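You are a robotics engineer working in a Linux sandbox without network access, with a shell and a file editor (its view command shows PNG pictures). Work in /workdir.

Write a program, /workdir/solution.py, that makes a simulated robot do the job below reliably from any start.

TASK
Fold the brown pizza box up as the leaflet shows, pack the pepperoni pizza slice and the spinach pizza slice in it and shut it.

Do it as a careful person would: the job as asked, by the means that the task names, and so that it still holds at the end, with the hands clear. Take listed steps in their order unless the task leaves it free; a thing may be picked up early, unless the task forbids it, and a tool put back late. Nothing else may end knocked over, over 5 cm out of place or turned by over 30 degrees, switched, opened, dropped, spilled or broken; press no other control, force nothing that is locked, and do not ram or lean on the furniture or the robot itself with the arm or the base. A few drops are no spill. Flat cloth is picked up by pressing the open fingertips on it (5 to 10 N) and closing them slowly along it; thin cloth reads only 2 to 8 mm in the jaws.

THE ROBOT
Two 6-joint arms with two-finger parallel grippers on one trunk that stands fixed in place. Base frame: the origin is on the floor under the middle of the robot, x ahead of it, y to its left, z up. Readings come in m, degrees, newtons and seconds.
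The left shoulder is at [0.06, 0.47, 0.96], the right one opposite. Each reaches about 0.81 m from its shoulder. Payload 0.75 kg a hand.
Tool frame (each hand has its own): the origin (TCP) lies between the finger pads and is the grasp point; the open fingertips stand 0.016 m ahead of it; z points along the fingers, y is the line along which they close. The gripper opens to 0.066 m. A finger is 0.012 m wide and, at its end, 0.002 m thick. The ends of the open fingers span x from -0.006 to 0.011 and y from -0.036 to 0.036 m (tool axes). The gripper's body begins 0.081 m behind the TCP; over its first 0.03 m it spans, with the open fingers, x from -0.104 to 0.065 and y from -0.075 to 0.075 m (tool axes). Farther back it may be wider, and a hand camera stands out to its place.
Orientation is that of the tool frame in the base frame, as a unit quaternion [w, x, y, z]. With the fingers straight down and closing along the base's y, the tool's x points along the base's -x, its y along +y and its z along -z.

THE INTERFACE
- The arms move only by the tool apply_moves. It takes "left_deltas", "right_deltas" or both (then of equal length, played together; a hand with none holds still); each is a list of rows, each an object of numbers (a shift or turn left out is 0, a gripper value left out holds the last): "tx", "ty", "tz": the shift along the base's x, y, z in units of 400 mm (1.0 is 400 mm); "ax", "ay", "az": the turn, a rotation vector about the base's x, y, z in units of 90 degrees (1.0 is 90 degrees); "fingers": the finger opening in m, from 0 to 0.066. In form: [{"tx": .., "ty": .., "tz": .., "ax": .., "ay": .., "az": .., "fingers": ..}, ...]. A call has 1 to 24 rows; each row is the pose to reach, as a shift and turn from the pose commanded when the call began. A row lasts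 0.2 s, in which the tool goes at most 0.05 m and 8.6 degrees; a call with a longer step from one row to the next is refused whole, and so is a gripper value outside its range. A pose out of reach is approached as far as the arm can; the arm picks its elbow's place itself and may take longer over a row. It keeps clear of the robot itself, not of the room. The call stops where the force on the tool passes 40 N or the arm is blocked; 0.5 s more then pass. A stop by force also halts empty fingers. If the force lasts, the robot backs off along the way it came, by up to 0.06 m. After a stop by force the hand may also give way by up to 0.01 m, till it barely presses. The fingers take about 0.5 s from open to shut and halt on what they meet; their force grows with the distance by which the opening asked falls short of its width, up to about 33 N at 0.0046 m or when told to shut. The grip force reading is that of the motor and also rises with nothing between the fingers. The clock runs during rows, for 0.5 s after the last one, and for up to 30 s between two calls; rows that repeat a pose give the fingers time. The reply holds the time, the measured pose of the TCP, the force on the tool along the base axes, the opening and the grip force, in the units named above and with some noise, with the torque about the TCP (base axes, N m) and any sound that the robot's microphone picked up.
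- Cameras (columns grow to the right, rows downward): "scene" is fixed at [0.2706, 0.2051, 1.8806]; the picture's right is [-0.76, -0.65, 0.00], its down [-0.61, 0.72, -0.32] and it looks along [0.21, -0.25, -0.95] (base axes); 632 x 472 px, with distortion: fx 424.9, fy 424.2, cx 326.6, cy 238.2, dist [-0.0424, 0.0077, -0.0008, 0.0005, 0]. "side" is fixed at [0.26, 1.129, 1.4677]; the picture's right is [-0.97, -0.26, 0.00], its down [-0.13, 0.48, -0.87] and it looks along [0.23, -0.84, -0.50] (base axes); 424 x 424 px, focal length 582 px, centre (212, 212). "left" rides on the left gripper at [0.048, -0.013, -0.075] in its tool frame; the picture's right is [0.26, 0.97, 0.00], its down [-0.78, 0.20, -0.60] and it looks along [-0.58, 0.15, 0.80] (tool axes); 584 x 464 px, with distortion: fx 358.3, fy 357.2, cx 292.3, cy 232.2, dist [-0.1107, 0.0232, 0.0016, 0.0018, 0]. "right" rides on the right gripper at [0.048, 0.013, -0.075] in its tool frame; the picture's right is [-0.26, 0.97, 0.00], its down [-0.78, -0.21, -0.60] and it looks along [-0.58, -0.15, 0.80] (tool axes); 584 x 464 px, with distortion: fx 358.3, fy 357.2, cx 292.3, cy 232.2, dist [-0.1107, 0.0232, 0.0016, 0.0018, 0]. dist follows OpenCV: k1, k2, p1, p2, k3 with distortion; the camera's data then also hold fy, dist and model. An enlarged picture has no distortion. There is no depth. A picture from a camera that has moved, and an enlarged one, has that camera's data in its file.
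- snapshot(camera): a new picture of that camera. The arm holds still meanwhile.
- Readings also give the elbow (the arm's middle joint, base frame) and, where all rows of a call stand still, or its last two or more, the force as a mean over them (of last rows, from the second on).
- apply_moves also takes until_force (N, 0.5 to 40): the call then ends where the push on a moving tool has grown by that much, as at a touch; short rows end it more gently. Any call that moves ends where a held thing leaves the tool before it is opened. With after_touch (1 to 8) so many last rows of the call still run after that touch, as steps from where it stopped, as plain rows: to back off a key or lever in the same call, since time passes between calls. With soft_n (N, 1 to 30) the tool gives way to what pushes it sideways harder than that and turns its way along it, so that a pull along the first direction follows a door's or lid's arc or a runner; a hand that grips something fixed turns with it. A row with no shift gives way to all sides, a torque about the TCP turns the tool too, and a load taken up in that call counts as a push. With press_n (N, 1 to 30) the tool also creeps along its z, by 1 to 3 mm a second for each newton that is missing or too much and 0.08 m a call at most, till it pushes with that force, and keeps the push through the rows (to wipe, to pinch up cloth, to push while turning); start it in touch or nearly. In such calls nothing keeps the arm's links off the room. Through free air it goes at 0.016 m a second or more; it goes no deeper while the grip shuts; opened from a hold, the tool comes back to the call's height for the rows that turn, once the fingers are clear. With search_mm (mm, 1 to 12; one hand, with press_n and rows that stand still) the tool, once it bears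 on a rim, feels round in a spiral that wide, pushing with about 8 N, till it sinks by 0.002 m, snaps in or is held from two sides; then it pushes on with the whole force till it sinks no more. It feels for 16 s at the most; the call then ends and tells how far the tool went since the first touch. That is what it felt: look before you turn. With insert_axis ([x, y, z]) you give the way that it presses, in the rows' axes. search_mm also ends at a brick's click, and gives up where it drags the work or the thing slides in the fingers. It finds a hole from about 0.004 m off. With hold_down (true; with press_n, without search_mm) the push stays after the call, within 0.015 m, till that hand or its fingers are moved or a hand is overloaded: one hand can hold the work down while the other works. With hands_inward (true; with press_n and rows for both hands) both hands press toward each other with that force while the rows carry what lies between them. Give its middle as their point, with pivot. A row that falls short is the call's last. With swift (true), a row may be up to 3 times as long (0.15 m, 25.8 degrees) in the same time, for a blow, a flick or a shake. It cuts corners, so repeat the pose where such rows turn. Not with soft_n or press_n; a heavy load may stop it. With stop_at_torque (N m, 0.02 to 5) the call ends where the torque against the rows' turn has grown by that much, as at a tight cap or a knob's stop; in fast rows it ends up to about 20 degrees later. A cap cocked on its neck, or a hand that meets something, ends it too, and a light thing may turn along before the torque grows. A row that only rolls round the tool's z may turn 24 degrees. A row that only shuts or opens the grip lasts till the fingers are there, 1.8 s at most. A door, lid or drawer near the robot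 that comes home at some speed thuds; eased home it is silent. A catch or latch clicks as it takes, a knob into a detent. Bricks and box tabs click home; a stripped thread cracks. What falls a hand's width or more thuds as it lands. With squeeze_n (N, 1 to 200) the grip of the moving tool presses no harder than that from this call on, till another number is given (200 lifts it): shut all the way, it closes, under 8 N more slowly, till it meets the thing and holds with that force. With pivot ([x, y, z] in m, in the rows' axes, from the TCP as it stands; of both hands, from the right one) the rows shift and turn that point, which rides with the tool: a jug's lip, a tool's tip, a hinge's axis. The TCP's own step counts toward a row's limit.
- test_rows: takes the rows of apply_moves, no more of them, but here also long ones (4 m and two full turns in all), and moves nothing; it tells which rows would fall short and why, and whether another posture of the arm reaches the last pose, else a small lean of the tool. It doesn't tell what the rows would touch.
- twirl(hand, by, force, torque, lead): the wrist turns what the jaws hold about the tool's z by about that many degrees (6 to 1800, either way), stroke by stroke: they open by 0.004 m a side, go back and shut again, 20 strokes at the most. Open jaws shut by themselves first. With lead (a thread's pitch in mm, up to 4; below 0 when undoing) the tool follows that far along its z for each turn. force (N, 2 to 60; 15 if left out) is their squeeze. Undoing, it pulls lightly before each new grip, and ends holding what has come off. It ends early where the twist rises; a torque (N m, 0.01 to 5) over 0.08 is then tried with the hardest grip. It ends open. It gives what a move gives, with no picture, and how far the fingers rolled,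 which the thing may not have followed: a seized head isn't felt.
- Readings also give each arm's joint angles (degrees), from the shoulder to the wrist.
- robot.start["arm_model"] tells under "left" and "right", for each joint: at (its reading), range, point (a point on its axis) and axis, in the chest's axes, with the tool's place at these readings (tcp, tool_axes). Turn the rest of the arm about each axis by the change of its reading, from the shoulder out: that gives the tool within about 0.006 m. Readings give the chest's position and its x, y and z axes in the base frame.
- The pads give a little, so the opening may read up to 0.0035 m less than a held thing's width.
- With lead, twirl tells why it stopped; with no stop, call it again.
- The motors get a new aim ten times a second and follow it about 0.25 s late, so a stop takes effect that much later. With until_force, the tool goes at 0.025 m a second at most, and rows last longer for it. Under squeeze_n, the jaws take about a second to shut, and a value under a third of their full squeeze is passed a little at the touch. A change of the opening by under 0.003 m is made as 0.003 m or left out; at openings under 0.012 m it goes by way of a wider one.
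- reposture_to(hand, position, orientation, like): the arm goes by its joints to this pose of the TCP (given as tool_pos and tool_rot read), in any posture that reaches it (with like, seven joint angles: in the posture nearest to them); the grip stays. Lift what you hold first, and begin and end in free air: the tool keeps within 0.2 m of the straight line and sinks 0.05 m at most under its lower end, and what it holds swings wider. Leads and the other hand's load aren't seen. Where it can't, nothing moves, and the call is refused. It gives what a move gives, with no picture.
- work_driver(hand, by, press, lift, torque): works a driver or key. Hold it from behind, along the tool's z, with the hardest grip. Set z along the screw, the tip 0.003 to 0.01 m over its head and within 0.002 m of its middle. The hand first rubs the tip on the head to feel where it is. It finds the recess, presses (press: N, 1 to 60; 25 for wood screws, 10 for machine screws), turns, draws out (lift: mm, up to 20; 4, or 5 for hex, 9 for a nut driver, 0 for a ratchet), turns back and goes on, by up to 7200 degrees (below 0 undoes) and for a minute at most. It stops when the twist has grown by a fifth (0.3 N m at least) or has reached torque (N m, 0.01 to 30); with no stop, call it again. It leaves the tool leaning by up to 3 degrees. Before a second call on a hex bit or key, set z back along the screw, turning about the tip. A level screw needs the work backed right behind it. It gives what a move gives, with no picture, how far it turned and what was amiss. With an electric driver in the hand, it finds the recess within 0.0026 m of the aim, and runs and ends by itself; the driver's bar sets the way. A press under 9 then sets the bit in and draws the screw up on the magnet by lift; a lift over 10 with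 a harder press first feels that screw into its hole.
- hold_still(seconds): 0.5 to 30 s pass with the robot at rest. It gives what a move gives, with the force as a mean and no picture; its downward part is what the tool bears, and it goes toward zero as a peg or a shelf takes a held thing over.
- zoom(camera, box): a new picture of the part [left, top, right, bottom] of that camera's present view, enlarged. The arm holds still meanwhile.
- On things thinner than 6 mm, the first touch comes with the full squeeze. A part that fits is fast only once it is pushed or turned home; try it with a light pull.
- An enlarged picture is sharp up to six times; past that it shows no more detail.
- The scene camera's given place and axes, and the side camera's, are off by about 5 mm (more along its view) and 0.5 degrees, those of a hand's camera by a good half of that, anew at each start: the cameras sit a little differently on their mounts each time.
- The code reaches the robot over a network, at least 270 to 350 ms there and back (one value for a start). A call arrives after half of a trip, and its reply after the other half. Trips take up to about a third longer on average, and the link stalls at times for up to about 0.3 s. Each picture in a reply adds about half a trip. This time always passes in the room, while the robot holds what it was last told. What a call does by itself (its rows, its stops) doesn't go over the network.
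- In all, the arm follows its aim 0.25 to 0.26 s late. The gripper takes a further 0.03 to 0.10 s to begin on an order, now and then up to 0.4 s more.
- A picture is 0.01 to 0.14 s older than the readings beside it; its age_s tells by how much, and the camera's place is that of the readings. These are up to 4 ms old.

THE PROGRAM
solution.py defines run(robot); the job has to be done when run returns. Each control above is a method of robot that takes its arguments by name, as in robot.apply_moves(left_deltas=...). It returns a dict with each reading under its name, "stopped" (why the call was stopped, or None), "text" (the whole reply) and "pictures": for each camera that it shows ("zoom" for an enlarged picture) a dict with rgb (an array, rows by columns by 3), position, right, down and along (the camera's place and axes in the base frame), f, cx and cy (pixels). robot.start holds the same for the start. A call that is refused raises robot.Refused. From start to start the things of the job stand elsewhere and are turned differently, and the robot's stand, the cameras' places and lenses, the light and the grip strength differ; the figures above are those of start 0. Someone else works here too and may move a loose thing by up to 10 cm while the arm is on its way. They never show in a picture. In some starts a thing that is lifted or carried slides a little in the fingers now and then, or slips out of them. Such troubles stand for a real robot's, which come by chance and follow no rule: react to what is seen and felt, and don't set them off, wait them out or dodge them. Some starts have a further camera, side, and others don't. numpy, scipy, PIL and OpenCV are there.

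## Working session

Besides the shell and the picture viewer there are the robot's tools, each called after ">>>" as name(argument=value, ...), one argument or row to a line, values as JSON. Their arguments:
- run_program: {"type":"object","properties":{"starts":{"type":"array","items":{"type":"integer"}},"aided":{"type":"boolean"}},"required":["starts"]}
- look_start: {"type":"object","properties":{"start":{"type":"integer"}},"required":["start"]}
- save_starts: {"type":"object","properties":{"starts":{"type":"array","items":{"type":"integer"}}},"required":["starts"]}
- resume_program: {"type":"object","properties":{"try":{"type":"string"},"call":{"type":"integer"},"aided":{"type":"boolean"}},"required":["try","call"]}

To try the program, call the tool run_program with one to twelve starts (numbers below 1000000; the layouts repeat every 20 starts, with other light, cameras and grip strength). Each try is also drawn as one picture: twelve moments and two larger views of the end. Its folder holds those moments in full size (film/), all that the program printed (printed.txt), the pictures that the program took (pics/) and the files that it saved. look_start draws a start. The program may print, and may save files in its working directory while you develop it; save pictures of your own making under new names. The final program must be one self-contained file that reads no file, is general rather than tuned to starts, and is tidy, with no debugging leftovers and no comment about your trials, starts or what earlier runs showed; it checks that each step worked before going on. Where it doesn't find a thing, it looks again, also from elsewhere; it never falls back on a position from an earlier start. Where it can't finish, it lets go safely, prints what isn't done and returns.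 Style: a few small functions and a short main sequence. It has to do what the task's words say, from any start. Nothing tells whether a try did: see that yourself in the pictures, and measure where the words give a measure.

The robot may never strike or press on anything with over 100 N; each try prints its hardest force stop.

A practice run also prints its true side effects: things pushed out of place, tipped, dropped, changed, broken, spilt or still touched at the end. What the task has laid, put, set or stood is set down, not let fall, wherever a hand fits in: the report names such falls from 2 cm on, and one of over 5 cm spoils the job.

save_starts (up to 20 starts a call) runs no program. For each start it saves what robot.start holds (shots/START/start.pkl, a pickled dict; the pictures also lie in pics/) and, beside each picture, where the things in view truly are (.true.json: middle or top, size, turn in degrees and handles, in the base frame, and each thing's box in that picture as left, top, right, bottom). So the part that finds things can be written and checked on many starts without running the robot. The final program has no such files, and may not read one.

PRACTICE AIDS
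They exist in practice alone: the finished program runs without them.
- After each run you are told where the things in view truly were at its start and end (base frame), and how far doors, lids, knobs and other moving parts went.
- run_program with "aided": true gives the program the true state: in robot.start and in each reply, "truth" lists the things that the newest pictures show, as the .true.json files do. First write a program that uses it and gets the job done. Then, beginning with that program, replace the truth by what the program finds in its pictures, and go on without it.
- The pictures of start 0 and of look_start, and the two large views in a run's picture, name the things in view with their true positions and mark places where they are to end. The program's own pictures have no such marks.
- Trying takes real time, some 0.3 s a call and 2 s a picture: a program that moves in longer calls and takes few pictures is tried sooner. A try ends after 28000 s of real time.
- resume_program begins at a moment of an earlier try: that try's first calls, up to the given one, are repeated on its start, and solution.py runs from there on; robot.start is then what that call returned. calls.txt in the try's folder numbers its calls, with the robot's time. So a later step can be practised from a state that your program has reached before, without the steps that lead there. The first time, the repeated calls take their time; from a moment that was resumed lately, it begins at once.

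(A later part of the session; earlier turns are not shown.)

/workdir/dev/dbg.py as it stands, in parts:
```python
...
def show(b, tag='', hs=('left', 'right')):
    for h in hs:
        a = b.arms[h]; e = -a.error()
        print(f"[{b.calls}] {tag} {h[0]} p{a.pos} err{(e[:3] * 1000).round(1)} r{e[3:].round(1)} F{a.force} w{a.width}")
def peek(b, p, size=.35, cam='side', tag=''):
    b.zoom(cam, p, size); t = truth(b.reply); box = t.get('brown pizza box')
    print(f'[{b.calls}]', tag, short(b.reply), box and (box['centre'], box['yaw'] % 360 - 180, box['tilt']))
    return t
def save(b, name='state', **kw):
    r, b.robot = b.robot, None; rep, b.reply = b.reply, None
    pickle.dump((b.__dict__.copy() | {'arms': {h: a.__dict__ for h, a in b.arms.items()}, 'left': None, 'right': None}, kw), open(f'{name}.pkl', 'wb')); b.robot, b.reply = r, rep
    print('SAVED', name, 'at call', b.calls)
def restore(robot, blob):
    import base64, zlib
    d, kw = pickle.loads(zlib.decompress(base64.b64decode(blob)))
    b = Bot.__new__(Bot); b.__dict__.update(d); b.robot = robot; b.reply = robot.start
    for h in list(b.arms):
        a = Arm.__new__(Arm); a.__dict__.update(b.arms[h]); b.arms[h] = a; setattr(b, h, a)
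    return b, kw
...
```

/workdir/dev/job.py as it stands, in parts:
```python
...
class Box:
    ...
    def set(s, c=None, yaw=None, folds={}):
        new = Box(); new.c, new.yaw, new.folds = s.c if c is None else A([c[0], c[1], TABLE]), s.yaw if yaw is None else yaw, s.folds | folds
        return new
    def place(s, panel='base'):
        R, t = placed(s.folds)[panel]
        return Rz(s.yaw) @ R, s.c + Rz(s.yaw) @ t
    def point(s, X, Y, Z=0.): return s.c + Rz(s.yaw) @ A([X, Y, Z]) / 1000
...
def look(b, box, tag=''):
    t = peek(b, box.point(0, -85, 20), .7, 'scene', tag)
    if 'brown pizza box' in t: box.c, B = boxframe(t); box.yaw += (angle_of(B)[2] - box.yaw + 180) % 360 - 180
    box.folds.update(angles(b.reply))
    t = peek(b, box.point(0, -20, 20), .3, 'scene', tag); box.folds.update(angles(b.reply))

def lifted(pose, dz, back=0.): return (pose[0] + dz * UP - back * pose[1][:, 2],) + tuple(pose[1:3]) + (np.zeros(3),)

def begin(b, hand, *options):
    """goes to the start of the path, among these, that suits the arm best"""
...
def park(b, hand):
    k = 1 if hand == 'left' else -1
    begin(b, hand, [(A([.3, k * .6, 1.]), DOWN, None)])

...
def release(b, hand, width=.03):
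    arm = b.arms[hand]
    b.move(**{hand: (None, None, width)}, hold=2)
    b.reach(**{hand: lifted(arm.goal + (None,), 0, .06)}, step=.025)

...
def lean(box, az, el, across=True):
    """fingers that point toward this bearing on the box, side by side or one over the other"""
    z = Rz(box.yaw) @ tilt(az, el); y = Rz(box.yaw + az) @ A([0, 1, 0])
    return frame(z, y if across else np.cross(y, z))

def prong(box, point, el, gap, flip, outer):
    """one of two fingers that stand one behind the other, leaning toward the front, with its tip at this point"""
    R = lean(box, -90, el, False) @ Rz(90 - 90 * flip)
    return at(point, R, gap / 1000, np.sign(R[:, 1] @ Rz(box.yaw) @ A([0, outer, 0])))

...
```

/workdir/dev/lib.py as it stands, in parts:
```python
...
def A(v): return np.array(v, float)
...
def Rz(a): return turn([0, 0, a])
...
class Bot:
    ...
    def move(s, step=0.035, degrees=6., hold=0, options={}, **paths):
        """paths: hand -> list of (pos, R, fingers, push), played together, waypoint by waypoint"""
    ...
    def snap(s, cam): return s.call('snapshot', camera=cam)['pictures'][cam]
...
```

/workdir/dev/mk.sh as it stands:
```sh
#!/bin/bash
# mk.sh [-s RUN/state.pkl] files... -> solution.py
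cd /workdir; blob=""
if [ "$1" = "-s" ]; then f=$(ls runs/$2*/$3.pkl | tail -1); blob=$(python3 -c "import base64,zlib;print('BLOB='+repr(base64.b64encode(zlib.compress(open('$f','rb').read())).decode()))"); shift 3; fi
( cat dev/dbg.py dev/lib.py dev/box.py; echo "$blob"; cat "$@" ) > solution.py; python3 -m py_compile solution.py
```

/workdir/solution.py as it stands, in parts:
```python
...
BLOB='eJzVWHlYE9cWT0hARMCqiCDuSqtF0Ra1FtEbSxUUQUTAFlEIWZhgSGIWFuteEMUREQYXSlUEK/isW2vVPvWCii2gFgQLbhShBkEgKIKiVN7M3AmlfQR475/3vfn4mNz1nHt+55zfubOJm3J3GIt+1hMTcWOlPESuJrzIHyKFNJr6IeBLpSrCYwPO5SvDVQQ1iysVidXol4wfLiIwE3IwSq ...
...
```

View /workdir/start0/pics/000_scene.png

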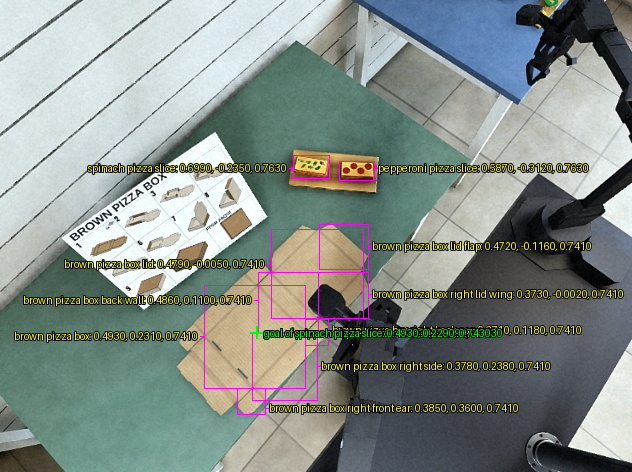

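```bash
cd /workdir; ls runs | tail -8; cat runs/034_start12/log.txt | tail -40; ls runs/034_start12 runs/034_start12/pics | head -80; cat dev/mock.py dev/flat.py dev/mont.py dev/off.py; cat shots/12/pics/*scene*.true.json | head -c 3500
```

```text
027_start12
028_start12
029_start12
030_start12
031_start12
032_start12
033_start12
034_start12
[131] down l p[0.2877 0.2371 0.7733] err[-1.   0.8 -0.4] r[ 0.3  0.3 -0.1] F[-1.   1.   3.7] w0.0561
[132] shut l p[0.2893 0.2363 0.7735] err[ 0.6  0.  -0.2] r[ 0.1 -0.2 -0.1] F[ 0.5 -1.   0.7] w0.0082
[133] slid l p[0.3167 0.0828 0.7737] err[ 1.1  0.8 -0.1] r[ 0.2 -0.2  0.6] F[-6.8 10.   3.5] w0.0023
[138]  llw=0.9 ([0.4, 0.054, 0.742], 174.0, 0)
[139]  llw=0.9 ([0.4, 0.054, 0.742], 174.0, 0)
[142] press l p[0.4061 0.1137 0.7583] err[-0.2  0.1  0.1] r[-0.1  0.  -0.1] F[ 2.2 -0.5 17. ] w0.0454
SAVED s6 at call 142
posture right 0 0.59
[145]  r p[ 0.3275 -0.1076  0.7462] err[-0.2  0.5  0.3] r[0.  0.1 0.3] F[0.8 1.3 4.1] w0.0659
[146] shut r p[ 0.3275 -0.1058  0.7744] err[-0.2  2.1 -0.9] r[-0.1  0.2 -0.3] F[ 0.3  0.1 -8.4] w0.0019
[147]  fw=18.8 iw=17.1 lbe=87.5 lfe=85.7 llw=0.9 ls=82.5 rbe=80.3 rfe=81.8 rs=73.5 wt=14.0 ([0.399, 0.052, 0.741], 174.0, 0)
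[149] risen r p[ 0.3294 -0.0332  0.8201] err[-6.3 -1.9 -5.3] r[-0.9  0.7  0.2] F[ -9.7 -15.   -1.8] w0.0019
[150]  bw=2.4 fw=90.9 iw=4.7 lbe=87.5 lfe=93.0 llw=0.9 ls=82.0 rbe=80.3 rfe=91.4 rs=73.5 wt=3.9 ([0.402, 0.053, 0.745], 175.0, 2)
[152] rolled r p[ 0.3256 -0.0739  0.7885] err[-5.6  0.7  4.2] r[-0.7  0.5  0.3] F[-10.  -14.9  10.5] w0.0019
[153]  fw=36.9 iw=63.9 lbe=87.5 lfe=85.9 llw=0.9 ls=82.0 rbe=80.3 rfe=82.1 rs=73.5 wt=16.1 ([0.402, 0.053, 0.741], 175.0, 0)
[157]  fw=50.1 iw=35.4 lbe=87.5 lfe=85.9 llw=0.9 ls=82.0 rbe=80.3 rfe=82.1 rs=73.5 wt=5.2 ([0.402, 0.053, 0.741], 175.0, 0)
SAVED s7 at call 157
[161] 0 r p[ 0.3886 -0.0726  0.8164] err[ 1.7 -1.6  1.3] r[-0.2 -0.3 -0.1] F[-5.8 -7.6  3. ] w0.0598
[162]  fw=83.8 iw=40.5 lbe=87.5 lfe=88.4 llw=0.9 ls=81.7 rbe=80.3 rfe=87.5 rs=73.5 wt=7.0 ([0.402, 0.053, 0.741], 175.0, 0)
[164] 2 r p[ 0.3977 -0.0403  0.8058] err[ 7.3 -3.   8.3] r[ 0.4 -0.8  0.3] F[-10.6 -16.   12.9] w0.0508
[165]  fw=93.2 iw=62.8 lbe=87.5 lfe=112.5 llw=0.8 ls=81.1 rbe=80.3 rfe=102.4 rs=76.5 wt=15.5 ([0.402, 0.053, 0.741], 175.0, 0)
[167] 4 r p[ 0.3989 -0.0314  0.8033] err[ 8.   1.4 19.7] r[ 1.4 -0.7  0.2] F[-12.9 -19.8  23. ] w0.0414
[168]  fw=93.0 iw=71.5 lbe=87.5 lfe=112.5 llw=0.8 ls=81.0 rbe=80.3 rfe=103.6 rs=78.3 wt=16.2 ([0.403, 0.054, 0.741], 175.0, 0)
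[170] 6 r p[ 0.3973 -0.0289  0.8036] err[ 6.6  5.3 26.3] r[ 2.1 -1.4  0.1] F[-15.4 -20.7  26.6] w0.0374
[171]  fw=92.3 iw=88.6 lbe=87.5 lfe=104.0 llw=0.8 ls=81.0 rbe=80.3 rfe=101.2 rs=79.6 wt=5.9 ([0.403, 0.054, 0.741], 175.0, 0)
[173] 8 r p[ 0.3963 -0.0285  0.8037] err[ 6.2 11.2 28.7] r[ 3.3 -1.6 -0.1] F[ -9.  -11.8  23.8] w0.0323
[174]  fw=91.7 iw=97.7 lbe=87.5 lfe=101.0 llw=0.8 ls=81.9 rbe=80.3 rfe=99.4 rs=81.4 wt=3.1 ([0.403, 0.055, 0.741], 175.0, 0)
[176] pinched l p[0.408  0.1152 0.7579] err[ 1.7  1.6 -0.3] r[-0.1  0.2  1.4] F[ 1.3  1.3 16.2] w0.0451
[176] pinched r p[ 0.3962 -0.0331  0.8026] err[ 6.1  6.6 27.6] r[ 2.  -1.5 -0.3] F[-0.6 -1.  32.6] w0.0237
[177]  fw=91.1 iw=108.0 lbe=87.5 lfe=98.2 llw=0.8 ls=84.1 rbe=80.3 rfe=96.5 rs=83.3 wt=1.5 ([0.403, 0.055, 0.741], 175.0, 0)
[186]  bw=-3.9 fw=82.5 iw=112.8 lbe=29.6 lfe=88.7 llw=0.8 ls=86.2 l=-2.8 rbe=80.1 rfe=88.7 rs=86.2 wt=7.3 ([0.297, -0.52, 0.947], -180.0, 9)
[187]  bw=-3.9 fw=82.5 iw=112.8 lbe=29.6 lfe=88.7 llw=0.8 ls=86.2 l=-2.8 rbe=80.1 rfe=88.7 rs=86.2 wt=7.3 ([0.297, -0.52, 0.947], -180.0, 9)
SAVED s8 at call 187
runs/034_start12:
calls.txt
film
film.png
joints.txt
log.txt
pics
printed.txt
s6.pkl
s7.pkl
s8.pkl
solution.py

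runs/034_start12/pics:
161_zoom.json
161_zoom.png
165_left.json
165_left.png
174_zoom.json
174_zoom.png
175_zoom.json
175_zoom.png
184_zoom.json
184_zoom.png
187_zoom.json
187_zoom.png
191_zoom.json
191_zoom.png
195_zoom.json
195_zoom.png
200_zoom.json
200_zoom.png
201_left.json
201_left.png
204_zoom.json
204_zoom.png
205_left.json
205_left.png
207_zoom.json
207_zoom.png
208_left.json
208_left.png
210_zoom.json
210_zoom.png
211_left.json
211_left.png
213_zoom.json
213_zoom.png
214_left.json
214_left.png
216_zoom.json
216_zoom.png
217_left.json
217_left.png
226_zoom.json
226_zoom.png
227_zoom.json
227_zoom.png
#!/usr/bin/env python3
"""kinematic dry run of solution.py (look/peek are no-ops)"""
import os,sys,pickle,builtins,numpy as np
os.chdir('/tmp'); G={'__name__':'sol'}; exec(open('/workdir/solution.py').read(),G)
from scipy.spatial.transform import Rotation
quiet=len(sys.argv)>1 and sys.argv[1]=='q'
G['print']=lambda *a: None if quiet and not str(a[0]).startswith('posture') else builtins.print(*a)
G['look']=lambda *a,**k: None; G['peek']=lambda *a,**k: {}; G['save']=lambda *a,**k: None; G['show']=lambda *a,**k: None
for n in ('sight','calflat','jlog','probe'): G[n]=lambda *a,**k: None
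Bot=G['Bot']; Bot.snap=lambda s,c: None
Bot.touch=lambda s,*a,**k: None
def call(s,name,**k):
    s.calls+=1; s.reply={'stopped':None,'text':''}
    for h,a in s.arms.items():
        if name=='reposture_to' and k['hand']==h:
            a.raw=np.array(k['position']),Rotation.from_quat(np.roll(k['orientation'],-1)).as_matrix(); a.joints=np.delete(k['like'],2); last[h]=a.raw[0]+SPH[:,:3]@a.raw[1].T
        if h+'_deltas' in k:
            a.raw=a.goal[0]-a.shift,a.twist.T@a.goal[1]; a.joints=a.q; a.width=max(a.fingers,.002)
    return s.reply
Bot.call=call
Arm=G['Arm']; cmd=Arm.command
PARTS=np.array([(x,y,z) for z in(-.081,-.111) for x,y in((.02,.075),(-.02,.075),(.02,-.075),(-.02,-.075),(-.104,.025),(-.104,-.025))]+[(.062,0,-.065),(0,.05,0),(0,-.05,0)]+[(.035*c,.035*d,-.2) for c,d in((1,0),(-1,0),(0,1),(0,-1))])
seen=set()
SPH=np.array([(0,y,-.096,.025) for y in(-.06,-.02,.02,.06)]+[(-.045,0,-.096,.03),(-.08,0,-.096,.03),(.048,0,-.085,.03),(0,0,-.14,.04),(0,0,-.2,.04),(0,0,-.05,.03),(0,0,-.01,.015)])
last={}
def command(s,p,R,push):
    P=p+PARTS@R.T; d=np.maximum(P[:,0]-.18,P[:,2]-.835).min()
    if d<.012 and (k:=(s.name,round(d*200))) not in seen: seen.add(k); builtins.print('NEAR SLAB',s.name,p,round(d*1000))
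    last[s.name]=p+SPH[:,:3]@R.T
    if len(last)==2:
        d=(np.linalg.norm(last['left'][:,None]-last['right'],axis=2)-SPH[:,3]-SPH[:,3,None]).min()
        if d<.04 and (k:=('h',round(d*100))) not in seen: seen.add(k); builtins.print('NEAR HAND',s.name,p,round(d*1000))
    return cmd(s,p,R,push)
Arm.command=command
import json
class R: start=pickle.load(open('/workdir/shots/12/start.pkl','rb'))|{'truth':json.load(open('/workdir/shots/12/pics/000_scene.true.json'))['things']}
G['run'](R); builtins.print('mock ok')
P0=np.vstack([RIM[n][0] for n in RIM])+[0,0,.003]; N0=np.vstack([RIM[n][1] for n in RIM])
def fitflat(v,c,B,pivot):
    im=gaussian_filter(v.rgb.astype(float),(.8,.8,0)); r,g,b=im[...,0],im[...,1],im[...,2]
    S=2*r-g-.5*b; green=(g>1.12*r)&(g>25); brown=(r>1.08*g)&(r>70)
    P=c+P0@B.T; N=N0@B.T; x=np.zeros(6)
    def pose(x):
        Q=turn(x[3:]); return Q@v.R,pivot+Q@(v.p-pivot)+x[:3]/1000
    for rng in (45,35,25,18,12,8,5,4,3):
        R,p=pose(x); u=v.project(P,R,p); t=v.project(P+.001*np.cross([0,0,1],N),R,p)-u; n=np.c_[t[:,1],-t[:,0]]; n/=np.linalg.norm(n,axis=1)[:,None]+1e-9
        n*=np.sign(((v.project(P+.001*N,R,p)-u)*n).sum(1))[:,None]
        ok=((P-p)@R[:,2]>.03)&(u>3).all(1)&(u<[580,460]).all(1)
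        d=np.arange(-rng-8,rng+8.1,.5); L=u[:,None]+d[:,None]*n[:,None]
        get=lambda I,o=1: map_coordinates(I.astype(float),[L[...,1],L[...,0]],order=o)
        s=get(S); G=(np.roll(s,2,1)-np.roll(s,-2,1))*(np.roll(get(brown,0),6,1))*np.maximum(np.roll(get(green,0),-8,1),np.roll(get(green,0),-15,1)); G[:,:16]=0; G[:,-16:]=0
        k=(G*np.exp(-(d/rng)**2/2)).argmax(1); ok&=G[np.arange(len(k)),k]>25
        tg=u+d[k][:,None]*n
        f=lambda x: np.r_[((v.project(P[ok],*pose(x))-tg[ok])*n[ok]).sum(1),x[:3]/8*rng/4,x[3:]/4*rng/4]
        sol=least_squares(f,x,loss='cauchy',f_scale=rng/4); x=sol.x
    sd=np.sqrt(np.diag(np.linalg.inv(sol.jac.T@sol.jac)))
    return x,sd,ok.sum()
def calflat(b,h,c,B):
    arm=b.arms[h]; v=View(b.snap(h)); v.p=arm.pos+arm.twist@(v.p-arm.raw[0]); v.R=arm.twist@v.R
    x,sd,n=fitflat(v,c,B,arm.pos); print('cal',h,x.round(1),sd.round(1),n); arm.correct(x[:3]/1000,turn(x[3:]))
def check(arm,path,q=None):
    q=arm.q if q is None else q; Q=[]; last=arm.goal
    for w in path:
        n=int(np.ceil(rows_needed(last,w,.03,5)))
        for f in np.arange(1,n+1)/n:
            p,R=between(last,w,f); q,m=arm.solve(p-arm.shift,arm.twist.T@R,q)
        Q.append(np.r_[q,m*1000]); last=w
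    return A(Q).round(0)
#!/usr/bin/env python3
"""mont.py RUN [cols] [scale] pattern... -> pics/m.png"""
import sys,glob,os
from PIL import Image,ImageDraw
run=sorted(glob.glob(f'/workdir/runs/{sys.argv[1]}*'))[-1] if sys.argv[1]!='last' else sorted(glob.glob('/workdir/runs/*'),key=os.path.getmtime)[-1]
cols=int(sys.argv[2]); w=int(sys.argv[3])
fs=[]
for p in sys.argv[4:] or ['pics/*']:
    fs+=[f for f in sorted(glob.glob(f'{run}/{p}.png')) if '000_' not in f]
fs=sorted(set(fs))
h=w*3//4; rows=-(-len(fs)//cols)
W=Image.new('RGB',(w*cols,h*rows))
for i,f in enumerate(fs):
    m=Image.open(f).convert('RGB'); k=min(w/m.width,h/m.height); m=m.resize((int(m.width*k),int(m.height*k)),Image.LANCZOS)
    d=ImageDraw.Draw(m); d.rectangle([0,0,90,12],fill=0); d.text((2,0),os.path.basename(f)[:-4],fill=(255,255,0))
    W.paste(m,(w*(i%cols),h*(i//cols)))
W.save('/workdir/pics/m.png'); print(run,len(fs))
import os,sys,glob
_d=os.getcwd(); os.chdir('/tmp')
exec(open('/workdir/dev/dbg.py').read()); exec(open('/workdir/dev/lib.py').read()); exec(open('/workdir/dev/box.py').read())
os.chdir(_d); print=builtins.print
def load(f):
    f=f[:-4] if f.endswith('.png') else f
    pic=json.load(open(f+'.json')); pic['rgb']=cv2.imread(f+'.png')[...,::-1]; return pic
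def mont(ims,cols,w,name='/workdir/pics/m.png'):
    h=w*3//4; W=np.zeros((h*-(-len(ims)//cols),w*cols,3),'u1')
    for i,m in enumerate(ims):
        k=min(w/m.shape[1],h/m.shape[0]); m=cv2.resize(m,None,fx=k,fy=k,interpolation=cv2.INTER_AREA if k<1 else cv2.INTER_CUBIC)[:h,:w]
        W[h*(i//cols):h*(i//cols)+m.shape[0],w*(i%cols):w*(i%cols)+m.shape[1]]=m
    cv2.imwrite(name,W[...,::-1])
{"time_s": 0.0, "things": [{"name": "brown pizza box", "centre": [0.466, 0.235, 0.741], "size": [0.183, 0.193, 0.003], "yaw": -179.0, "tilt": 0, "foot_top_z": [0.74, 0.743], "box": [163, 230, 266, 334]}, {"name": "pepperoni pizza slice", "centre": [0.537, -0.281, 0.763], "size": [0.052, 0.1, 0.022], "yaw": -80.0, "tilt": 0, "foot_top_z": [0.752, 0.773], "box": [438, 183, 478, 235]}, {"name": "brown pizza box inside", "top": [0.466, 0.233, 0.743], "size": [0.156, 0.156], "yaw": -179.0}, {"name": "spinach pizza slice", "centre": [0.672, -0.264, 0.763], "size": [0.052, 0.1, 0.022], "yaw": -87.0, "tilt": 0, "foot_top_z": [0.752, 0.773], "box": [421, 125, 455, 174]}, {"name": "brown pizza box right back ear", "centre": [0.354, 0.111, 0.741], "handles": [[0.358, 0.091, 0.741]], "moves": "turns", "axis": [-1.0, -0.03, 0.0], "pivot": [0.352, 0.138, 0.741], "now": 0.0, "shut_open": [90.0, 0.0]}, {"name": "brown pizza box right side", "centre": [0.35, 0.232, 0.741], "moves": "turns", "axis": [-0.03, 1.0, 0.0], "pivot": [0.374, 0.232, 0.741], "now": 0.0, "shut_open": [90.0, 0.0], "box": [175, 329, 197, 357]}, {"name": "brown pizza box back wall", "centre": [0.469, 0.114, 0.741], "moves": "turns", "axis": [-1.0, -0.03, 0.0], "pivot": [0.468, 0.138, 0.741], "now": -0.0, "shut_open": [90.0, 0.0], "box": [255, 226, 292, 317]}, {"name": "brown pizza box right lid wing", "centre": [0.366, -0.008, 0.741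], "handles": [[0.353, -0.019, 0.741]], "moves": "turns", "axis": [-0.03, 1.0, 0.0], "pivot": [0.385, -0.004, 0.741], "now": 0.0, "shut_open": [90.0, 0.0], "box": [300, 296, 377, 325]}, {"name": "brown pizza box lid", "centre": [0.472, -0.002, 0.741], "moves": "turns", "axis": [-1.0, -0.03, 0.0], "pivot": [0.47, 0.09, 0.741], "now": 0.0, "shut_open": [90.0, 0.0], "box": [278, 213, 381, 308]}, {"name": "brown pizza box right front ear", "centre": [0.347, 0.354, 0.741], "handles": [[0.351, 0.377, 0.741]], "moves": "turns", "axis": [1.0, 0.03, 0.0], "pivot": [0.347, 0.325, 0.741], "now": -0.0, "shut_open": [90.0, 0.0], "box": [147, 334, 179, 359]}, {"name": "brown pizza box left back ear", "centre": [0.584, 0.117, 0.741], "handles": [[0.575, 0.097, 0.741]], "moves": "turns", "axis": [-1.0, -0.03, 0.0], "pivot": [0.585, 0.144, 0.741], "now": 0.0, "shut_open": [90.0, 0.0], "box": [251, 206, 280, 229]}, {"name": "brown pizza box front wall", "centre": [0.463, 0.355, 0.741], "moves": "turns", "axis": [1.0, 0.03, 0.0], "pivot": [0.463, 0.331, 0.741], "now": -0.0, "shut_open": [90.0, 0.0], "box": [141, 246, 175, 338]}, {"name": "brown pizza box left side", "centre": [0.582, 0.237, 0.741], "moves": "turns", "axis": [0.03, -1.0, 0.0], "pivot": [0.557, 0.237, 0.741], "now": 0.0, "shut_open": [90.0, 0.0], "box": [163, 209, 255, 246]}, {"name": "brown pizza box wall top", "centre": [0.462, 0.383, 0.741], "moves": "turns", "axis": [1.0, 0.03, 0.0], "pivot": [0.462, 0.379, 0.741], "now": -0.0, "shut_open": [90.0, 0.0], "box": [138, 251, 150, 337]}, {"name": "brown pizza box left lid wing", "centre": [0.578, -0.002, 0.741], "handles": [[0.591, -0.013, 0.741]], "moves": "turns", "axis": [0.03, -1.0, 0.0], "pivot": [0.559, 0.0, 0.741], "now": 0.0, "shut_open": [90.0, 0.0], "box": [282, 197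, 361, 227]}, {"name": "brown pizza box lid flap", "centre": [0.475, -0.113, 0.741], "handles": [[0.475, -0.125, 0.741]], "moves": "turns", "axis": [-1.0, -0.03, 0.0], "pivot": [0.474, -0.093, 0.741], "now": 0.0, "shut_open": [90.0, 0.0], "box": [366, 215, 399, 292]}]}
```

```bash
cd /workdir; ls runs/00[1-3]*/pics | head -60; ls pics; python3 dev/mont.py 034 3 520 'pics/20[158]_left' 'pics/21[147]_left'
```

```text
runs/002_start14/pics:
000_left.json
000_left.png
000_right.json
000_right.png
000_scene.json
000_scene.png
000_side.json
000_side.png
002_scene.json
002_scene.png
003_zoom.json
003_zoom.png
004_zoom.json
004_zoom.png
005_zoom.json
005_zoom.png
006_zoom.json
006_zoom.png
007_zoom.json
007_zoom.png
008_zoom.json
008_zoom.png
009_zoom.json
009_zoom.png
010_zoom.json
010_zoom.png
011_zoom.json
011_zoom.png

runs/003_start14/pics:
000_left.json
000_left.png
000_right.json
000_right.png
000_scene.json
000_scene.png
000_side.json
000_side.png
005_zoom.json
005_zoom.png
006_zoom.json
006_zoom.png
007_zoom.json
007_zoom.png
008_right.json
008_right.png
010_zoom.json
010_zoom.png
011_zoom.json
011_zoom.png
012_zoom.json
012_zoom.png
014_right.json
014_right.png
016_zoom.json
016_zoom.png
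018_zoom.json
018_zoom.png
019_zoom.json
a.png
all.png
b.png
m.png
n.png
rect.png
/workdir/runs/034_start12 6
```

View /workdir/pics/m.png

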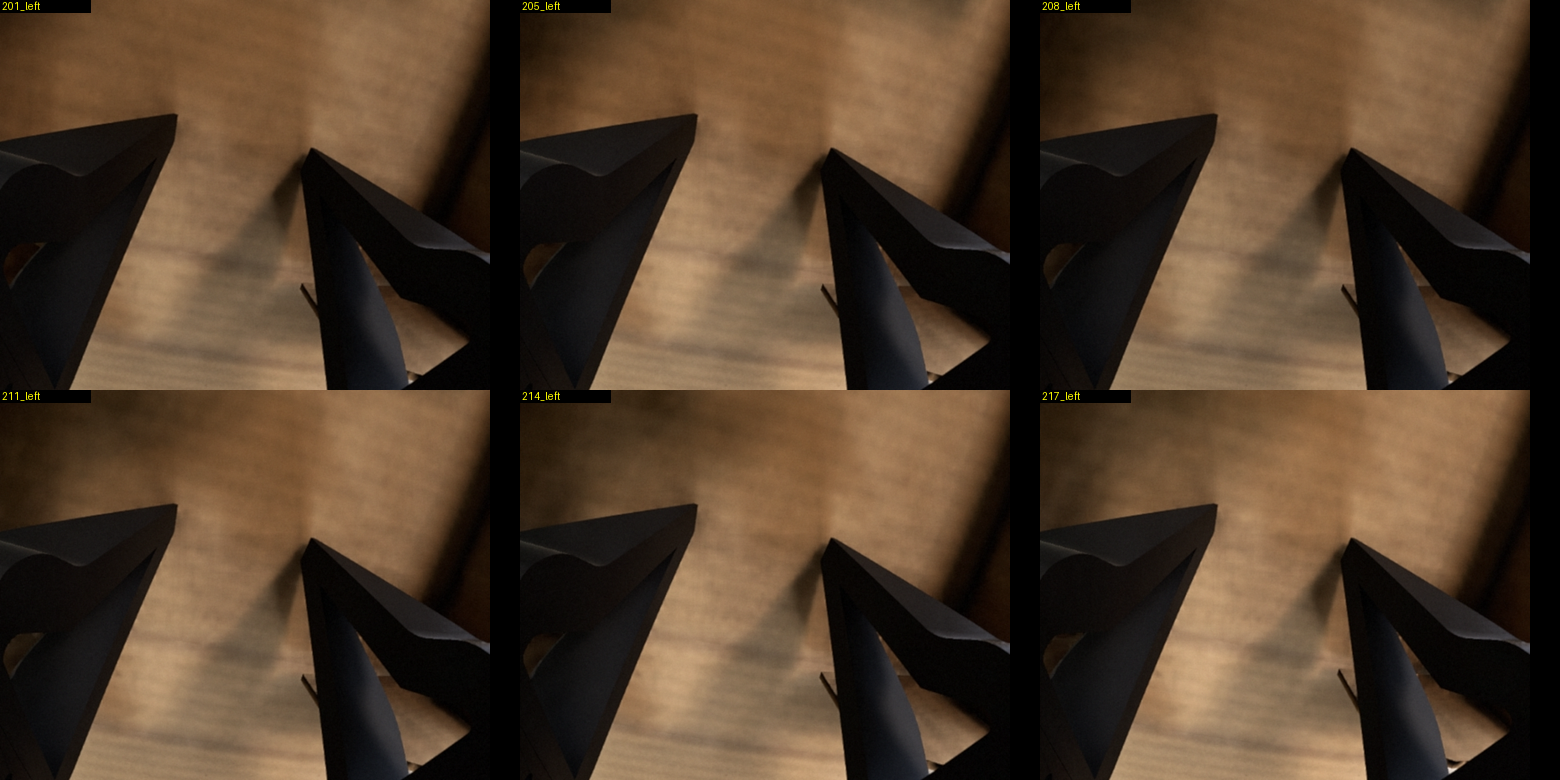

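```bash
cd /workdir; python3 dev/mont.py 034 3 520 'pics/20[047]_zoom' 'pics/21[036]_zoom'; cp pics/m.png pics/n.png; python3 dev/mont.py 002 3 520 'pics/*_zoom'
```

```text
/workdir/runs/034_start12 6
/workdir/runs/002_start14 9
```

View /workdir/pics/n.png

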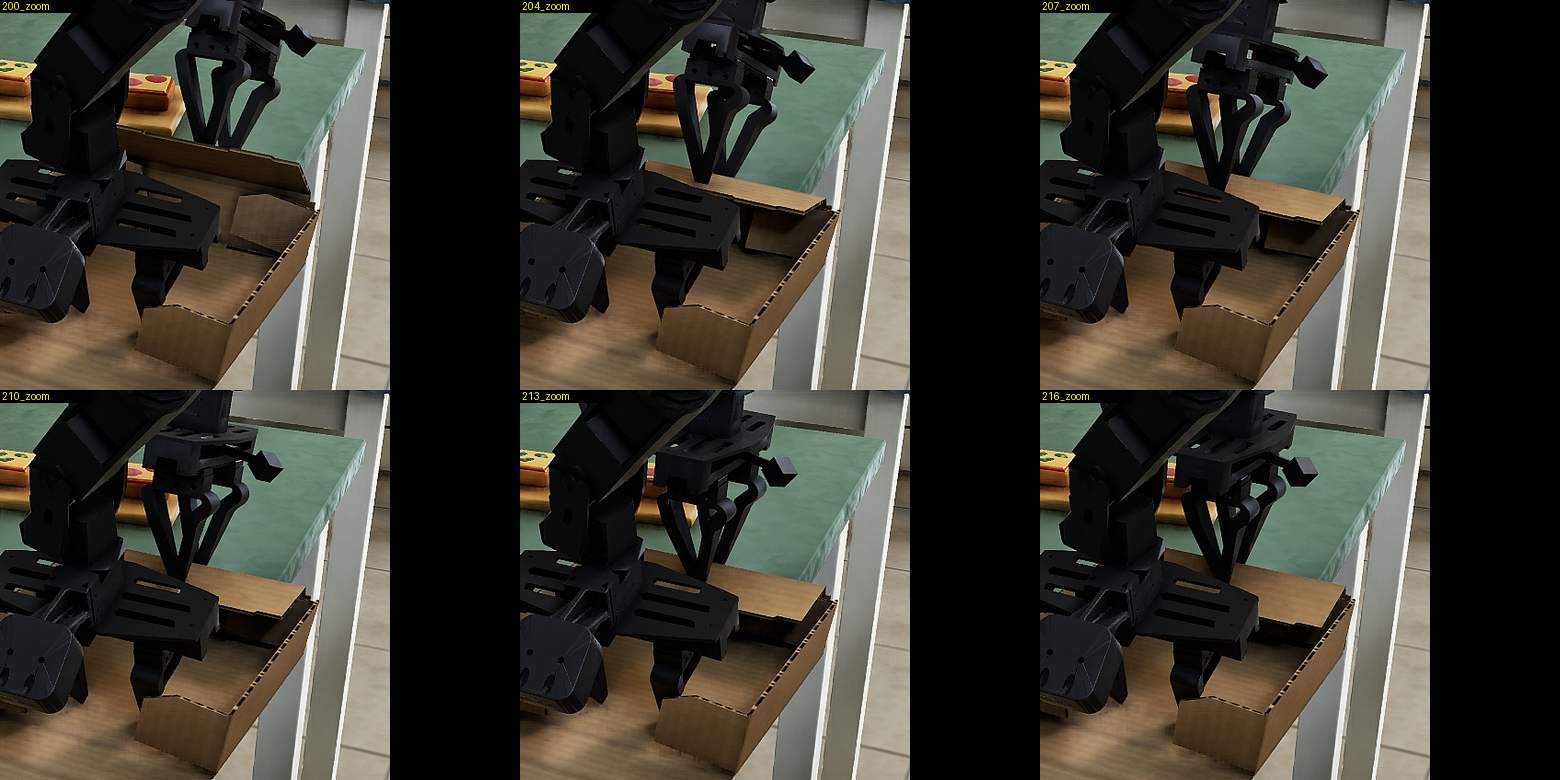

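View /workdir/pics/m.png

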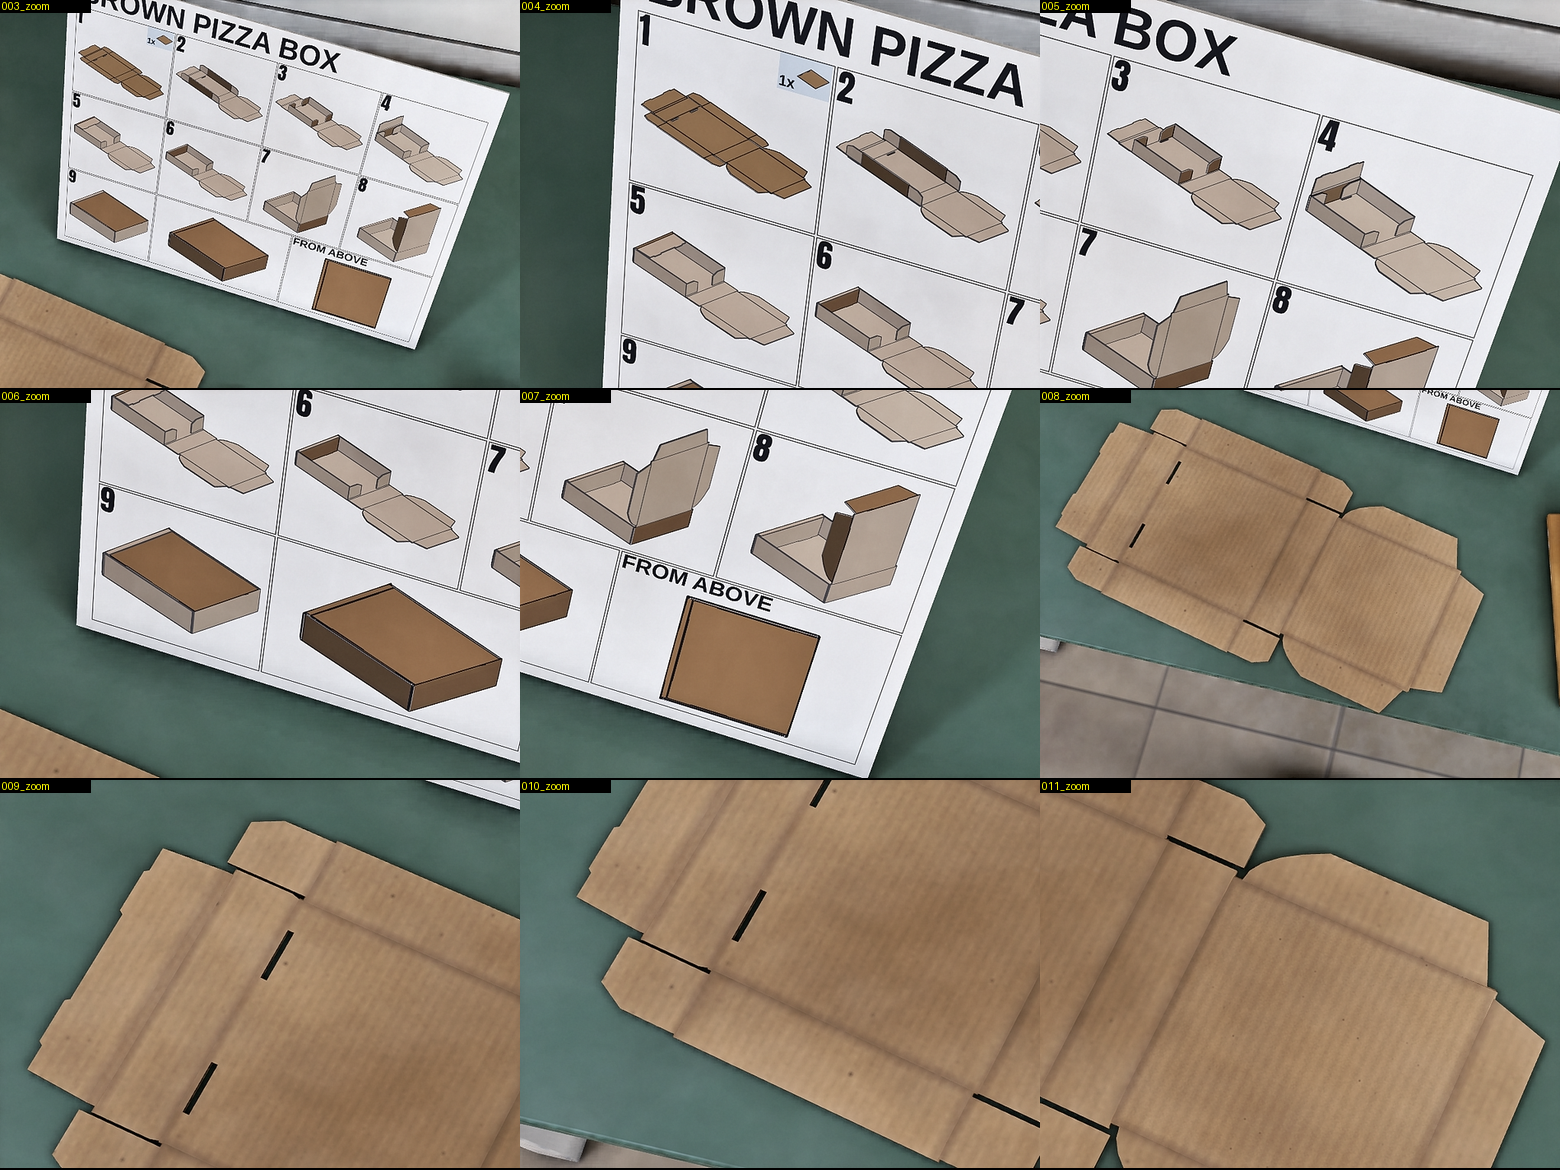

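```bash
cd /workdir
cat > dev/e21.py <<'E'
def roll_over(b, box, X=0):
    def path(flip):
        def face(a, top, inner, el, clear, off=1.5, Y=184):
            now = box.set(folds={'front wall': a, 'wall top': top, 'inner wall': inner})
            R, t = now.place('inner wall'); tip = t + R @ A([X, Y, -off]) / 1000
            R, t = now.place('wall top'); out = np.cross(Rz(box.yaw)[:, 0], lean(box, -90, el)[:, 2])
            gap = max((t + R @ A([X, y, -1.5]) / 1000 - tip) @ out for y in (144.6, 151.4))
            R, t = now.place('front wall')
            gap = max(gap, (t + R @ A([X, 144.6, -1.5]) / 1000 - tip) @ out)
            return prong(box, tip, el, np.clip(gap * 1000 + clear, 0, 66), flip, -1)
        first = face(45, 5, 35, 65, 70, 15)
        return [lifted(first, .07), first], [face(*r) for r in ((52, 6, 40, 65, 70), (64, 8, 50, 65, 70), (73, 10, 63, 68, 60), (78, 12, 80, 72, 35), (78, 12, 94, 76, 25), (78, 14, 108, 80, 15), (80, 20, 117, 84, 6), (83, 35, 116, 87, 0), (86, 55, 109, 90, 0), (90, 80, 95, 90, 0))]
    paths = [path(1), path(-1)]
    rising, rolling = paths[begin(b, 'right', *(p + q for p, q in paths))]
    b.move(right=rising); b.move(right=rolling[:2], step=.005)
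    for i in range(2, 10): b.move(right=rolling[i], step=.003, hold=3); show(b, f'{i} {rolling[i][2]:.3f}', ['right']); peek(b, box.point(0, 90, 40), .25)
    b.snap('right')
    b.move(right=(None, None, 0.), options=dict(squeeze_n=30), hold=4); show(b, 'pinched'); peek(b, box.point(0, 90, 40), .25)
    b.move(right=(None, None, .03), hold=3); peek(b, box.point(0, 90, 40), .25)
    release(b, 'right', .03)
def run(robot):
    b,k=restore(robot,BLOB); box=Box(); box.__dict__=k['box']; box=box.set((.402,.053),-185)
    roll_over(b,box); park(b,'right'); look(b,box); save(b,'s8',box=box.__dict__)
E
dev/mk.sh -s 034 s7 dev/flat.py dev/job.py dev/e21.py; python3 dev/mock.py q; cat dev/l.sh; grep -n "157" runs/034_start12/calls.txt | head -3; tail -3 runs/034_start12/calls.txt
```

```text
mock ok
#!/bin/bash
cd /workdir; d=$(ls -dt runs/* | head -1); f=$(find $d -name log.txt); cat $f
74:74 157.5 s apply_moves
157:157 328.0 s zoom
185 364.0 s reposture_to
186 364.3 s zoom
187 364.8 s zoom
```

>>> resume_program(
  try="034_start12",
  call=157,
  aided=true,
)

```text
start 12: the program ran to its end; ended at 370 s after 31 calls; force stops 0; side effects: pizza box is still touched; picture: runs/035_start12/film.png
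truly, at the start (base frame, m): brown pizza box middle [0.466, 0.235, 0.741], turned -179.0 degrees; pepperoni pizza slice middle [0.537, -0.281, 0.763], turned -80.0 degrees; brown pizza box inside top [0.466, 0.233, 0.743], turned -179.0 degrees; spinach pizza slice middle [0.672, -0.264, 0.763], turned -87.0 degrees; brown pizza box right back ear middle [0.354, 0.111, 0.741], turned to 0.0 degrees (shut 90.0, open 0.0); brown pizza box right side middle [0.35, 0.232, 0.741], turned to 0.0 degrees (shut 90.0, open 0.0); brown pizza box back wall middle [0.469, 0.114, 0.741], turned to -0.0 degrees (shut 90.0, open 0.0); brown pizza box right lid wing middle [0.366, -0.008, 0.741], turned to 0.0 degrees (shut 90.0, open 0.0); brown pizza box lid middle [0.472, -0.002, 0.741], turned to 0.0 degrees (shut 90.0, open 0.0); brown pizza box right front ear middle [0.347, 0.354, 0.741], turned to -0.0 degrees (shut 90.0, open 0.0); brown pizza box left back ear middle [0.584, 0.117, 0.741], turned to 0.0 degrees (shut 90.0, open 0.0); brown pizza box front wall middle [0.463, 0.355, 0.741], turned to -0.0 degrees (shut 90.0, open 0.0); brown pizza box left side middle [0.582, 0.237, 0.741], turned to 0.0 degrees (shut 90.0, open 0.0); brown pizza box wall top middle [0.462, 0.383, 0.741], turned to -0.0 degrees (shut 90.0, open 0.0); brown pizza box left lid wing middle [0.578, -0.002, 0.741], turned to 0.0 degrees (shut 90.0, open 0.0); brown pizza box lid flap middle [0.475, -0.113, 0.741], turned to 0.0 degrees (shut 90.0, open 0.0)
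truly, at the end (base frame, m): brown pizza box middle [0.403, 0.055, 0.741], turned -4.0 degrees; pepperoni pizza slice middle [0.537, -0.281, 0.763], turned -80.0 degrees; brown pizza box inside top [0.404, 0.056, 0.743], turned -4.0 degrees; spinach pizza slice middle [0.672, -0.264, 0.763], turned -87.0 degrees; brown pizza box back wall middle [0.413, 0.175, 0.742], turned to 0.2 degrees (shut 90.0, open 0.0); brown pizza box left back ear middle [0.343, 0.154, 0.769], turned to 87.4 degrees (shut 90.0, open 0.0); brown pizza box right back ear middle [0.479, 0.147, 0.769], turned to 80.3 degrees (shut 90.0, open 0.0); brown pizza box left side middle [0.309, 0.062, 0.765], turned to 82.5 degrees (shut 90.0, open 0.0); brown pizza box right side middle [0.498, 0.047, 0.765], turned to 82.3 degrees (shut 90.0, open 0.0); brown pizza box left front ear middle [0.33, -0.035, 0.769], turned to 85.9 degrees (shut 90.0, open 0.0); brown pizza box front wall middle [0.395, -0.056, 0.761], turned to 52.8 degrees (shut 90.0, open 0.0); brown pizza box right front ear middle [0.462, -0.047, 0.769], turned to 82.1 degrees (shut 90.0, open 0.0); brown pizza box inner wall middle [0.395, -0.057, 0.802], turned to 74.7 degrees (shut 90.0, open 0.0); brown pizza box lid middle [0.422, 0.29, 0.742], turned to -0.2 degrees (shut 90.0, open 0.0); brown pizza box left lid wing middle [0.317, 0.302, 0.742], turned to 0.8 degrees (shut 90.0, open 0.0); brown pizza box right lid wing middle [0.528, 0.285, 0.742], turned to 0.6 degrees (shut 90.0, open 0.0)
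truly, parts that move: brown pizza box right back ear turns from 90 (shut) to 0 (open) degrees: 0 at the start, 0 to 80.4 on the way, 80.3 at the end; brown pizza box right side turns from 90 (shut) to 0 (open) degrees: 0 at the start, 0 to 86.5 on the way, 82.3 at the end; brown pizza box back wall turns from 90 (shut) to 0 (open) degrees: -0 at the start, -0 to 2.4 on the way, 0.2 at the end; brown pizza box right lid wing turns from 90 (shut) to 0 (open) degrees: 0 at the start, 0 to 0.7 on the way, 0.6 at the end; brown pizza box lid turns from 90 (shut) to 0 (open) degrees: 0 at the start, -0.2 to 0 on the way, -0.2 at the end; brown pizza box right front ear turns from 90 (shut) to 0 (open) degrees: -0 at the start, -0 to 103.7 on the way, 82.1 at the end; brown pizza box left back ear turns from 90 (shut) to 0 (open) degrees: 0 at the start, 0 to 87.6 on the way, 87.4 at the end; brown pizza box front wall turns from 90 (shut) to 0 (open) degrees: -0 at the start, -0.7 to 92.2 on the way, 52.8 at the end
```

```bash
cd /workdir; dev/l.sh; python3 dev/mont.py last 4 390 'pics/*zoom' 'pics/*right'
```

```text
[162] 2 0.066 r p[ 0.393  -0.0679  0.8178] err[1.6 0.5 1.6] r[ 0.2 -0.1  0. ] F[-8.1 -7.8  2.4] w0.0657
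[163]  fw=84.1 iw=46.2 lbe=87.5 lfe=88.4 llw=0.8 ls=81.7 rbe=80.3 rfe=87.6 rs=73.5 wt=8.5 ([0.402, 0.053, 0.741], 175.0, 0)
[164] 3 0.066 r p[ 0.3933 -0.0552  0.8117] err[1.  2.4 4.2] r[ 0.6 -0.2  0. ] F[-6.5 -7.8  5.4] w0.0659
[165]  fw=90.7 iw=56.4 lbe=87.5 lfe=91.3 llw=0.8 ls=81.7 rbe=80.3 rfe=96.7 rs=74.7 wt=11.4 ([0.402, 0.053, 0.741], 175.0, 0)
[166] 4 0.060 r p[ 0.3931 -0.049   0.8096] err[0.4 4.3 6.7] r[ 0.8 -0.5 -0. ] F[-6.4 -7.   7.8] w0.0603
[167]  fw=92.0 iw=63.8 lbe=87.5 lfe=102.4 llw=0.8 ls=81.5 rbe=80.3 rfe=99.8 rs=76.2 wt=13.0 ([0.402, 0.053, 0.741], 175.0, 0)
[168] 5 0.047 r p[ 0.3928 -0.0408  0.8067] err[-0.4  6.9  9.4] r[ 1.1 -0.5  0.2] F[-4.1 -4.5  7.9] w0.0475
[169]  fw=92.1 iw=73.0 lbe=87.5 lfe=103.4 llw=0.8 ls=81.2 rbe=80.3 rfe=103.2 rs=78.5 wt=15.7 ([0.402, 0.053, 0.741], 175.0, 0)
[170] 6 0.034 r p[ 0.3927 -0.0336  0.8043] err[-1.   8.5 13. ] r[ 1.2 -0.8  0.5] F[-8.9 -9.4 12.6] w0.0342
[171]  fw=92.0 iw=82.3 lbe=87.5 lfe=101.5 llw=0.8 ls=81.3 rbe=80.3 rfe=103.7 rs=81.7 wt=16.2 ([0.402, 0.053, 0.741], 175.0, 0)
[172] 7 0.024 r p[ 0.3926 -0.0325  0.8031] err[-1.4  5.8 18. ] r[ 1.  -0.3  0.4] F[-13.9 -15.8  21.2] w0.0275
[173]  fw=91.4 iw=93.2 lbe=87.5 lfe=98.6 llw=0.8 ls=82.3 rbe=80.3 rfe=100.7 rs=83.0 wt=11.1 ([0.402, 0.053, 0.741], 175.0, 0)
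[174] 8 0.019 r p[ 0.3931 -0.0325  0.8018] err[-0.9  5.9 22.2] r[ 1.4 -0.5  0.2] F[-15.2 -18.5  24.9] w0.0254
[175]  fw=91.1 iw=103.7 lbe=87.5 lfe=96.0 llw=0.8 ls=83.1 rbe=80.3 rfe=98.1 rs=84.1 wt=6.5 ([0.403, 0.054, 0.741], 175.0, 0)
[176] 9 0.013 r p[ 0.3964 -0.0367  0.7946] err[ 2.4  1.7 20.2] r[ 0.9 -0.5 -0.1] F[-10.7 -13.   27.3] w0.0164
[177]  fw=90.5 iw=124.6 lbe=87.5 lfe=90.2 llw=0.8 ls=85.5 rbe=80.3 rfe=90.2 rs=85.7 wt=17.2 ([0.403, 0.055, 0.741], 176.0, 0)
[179] pinched l p[0.4084 0.1156 0.7578] err[ 2.1  2.  -0.4] r[-0.1  0.2  1.4] F[ 1.2  1.4 16.5] w0.0451
[179] pinched r p[ 0.3967 -0.0376  0.7929] err[ 2.7  0.8 18.5] r[ 0.7 -0.5 -0.4] F[-12.6 -15.4  25.6] w0.0137
[180]  fw=90.5 iw=127.1 lbe=87.5 lfe=90.0 llw=0.8 ls=86.4 rbe=80.3 rfe=90.0 rs=86.4 wt=23.9 ([0.404, 0.055, 0.741], 176.0, 0)
[182]  fw=90.4 iw=126.6 lbe=87.5 lfe=89.8 llw=0.8 ls=86.4 rbe=80.3 rfe=89.8 rs=86.3 wt=19.9 ([0.404, 0.055, 0.741], 176.0, 0)
[187]  fw=52.8 iw=74.7 lbe=87.4 lfe=85.9 llw=0.8 ls=82.5 rbe=80.3 rfe=82.1 rs=82.3 wt=9.0 ([0.403, 0.055, 0.741], 176.0, 0)
[188]  fw=52.8 iw=74.7 lbe=87.4 lfe=85.9 llw=0.8 ls=82.5 rbe=80.3 rfe=82.1 rs=82.3 wt=9.0 ([0.403, 0.055, 0.741], 176.0, 0)
SAVED s8 at call 188
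/workdir/runs/035_start12 14
```

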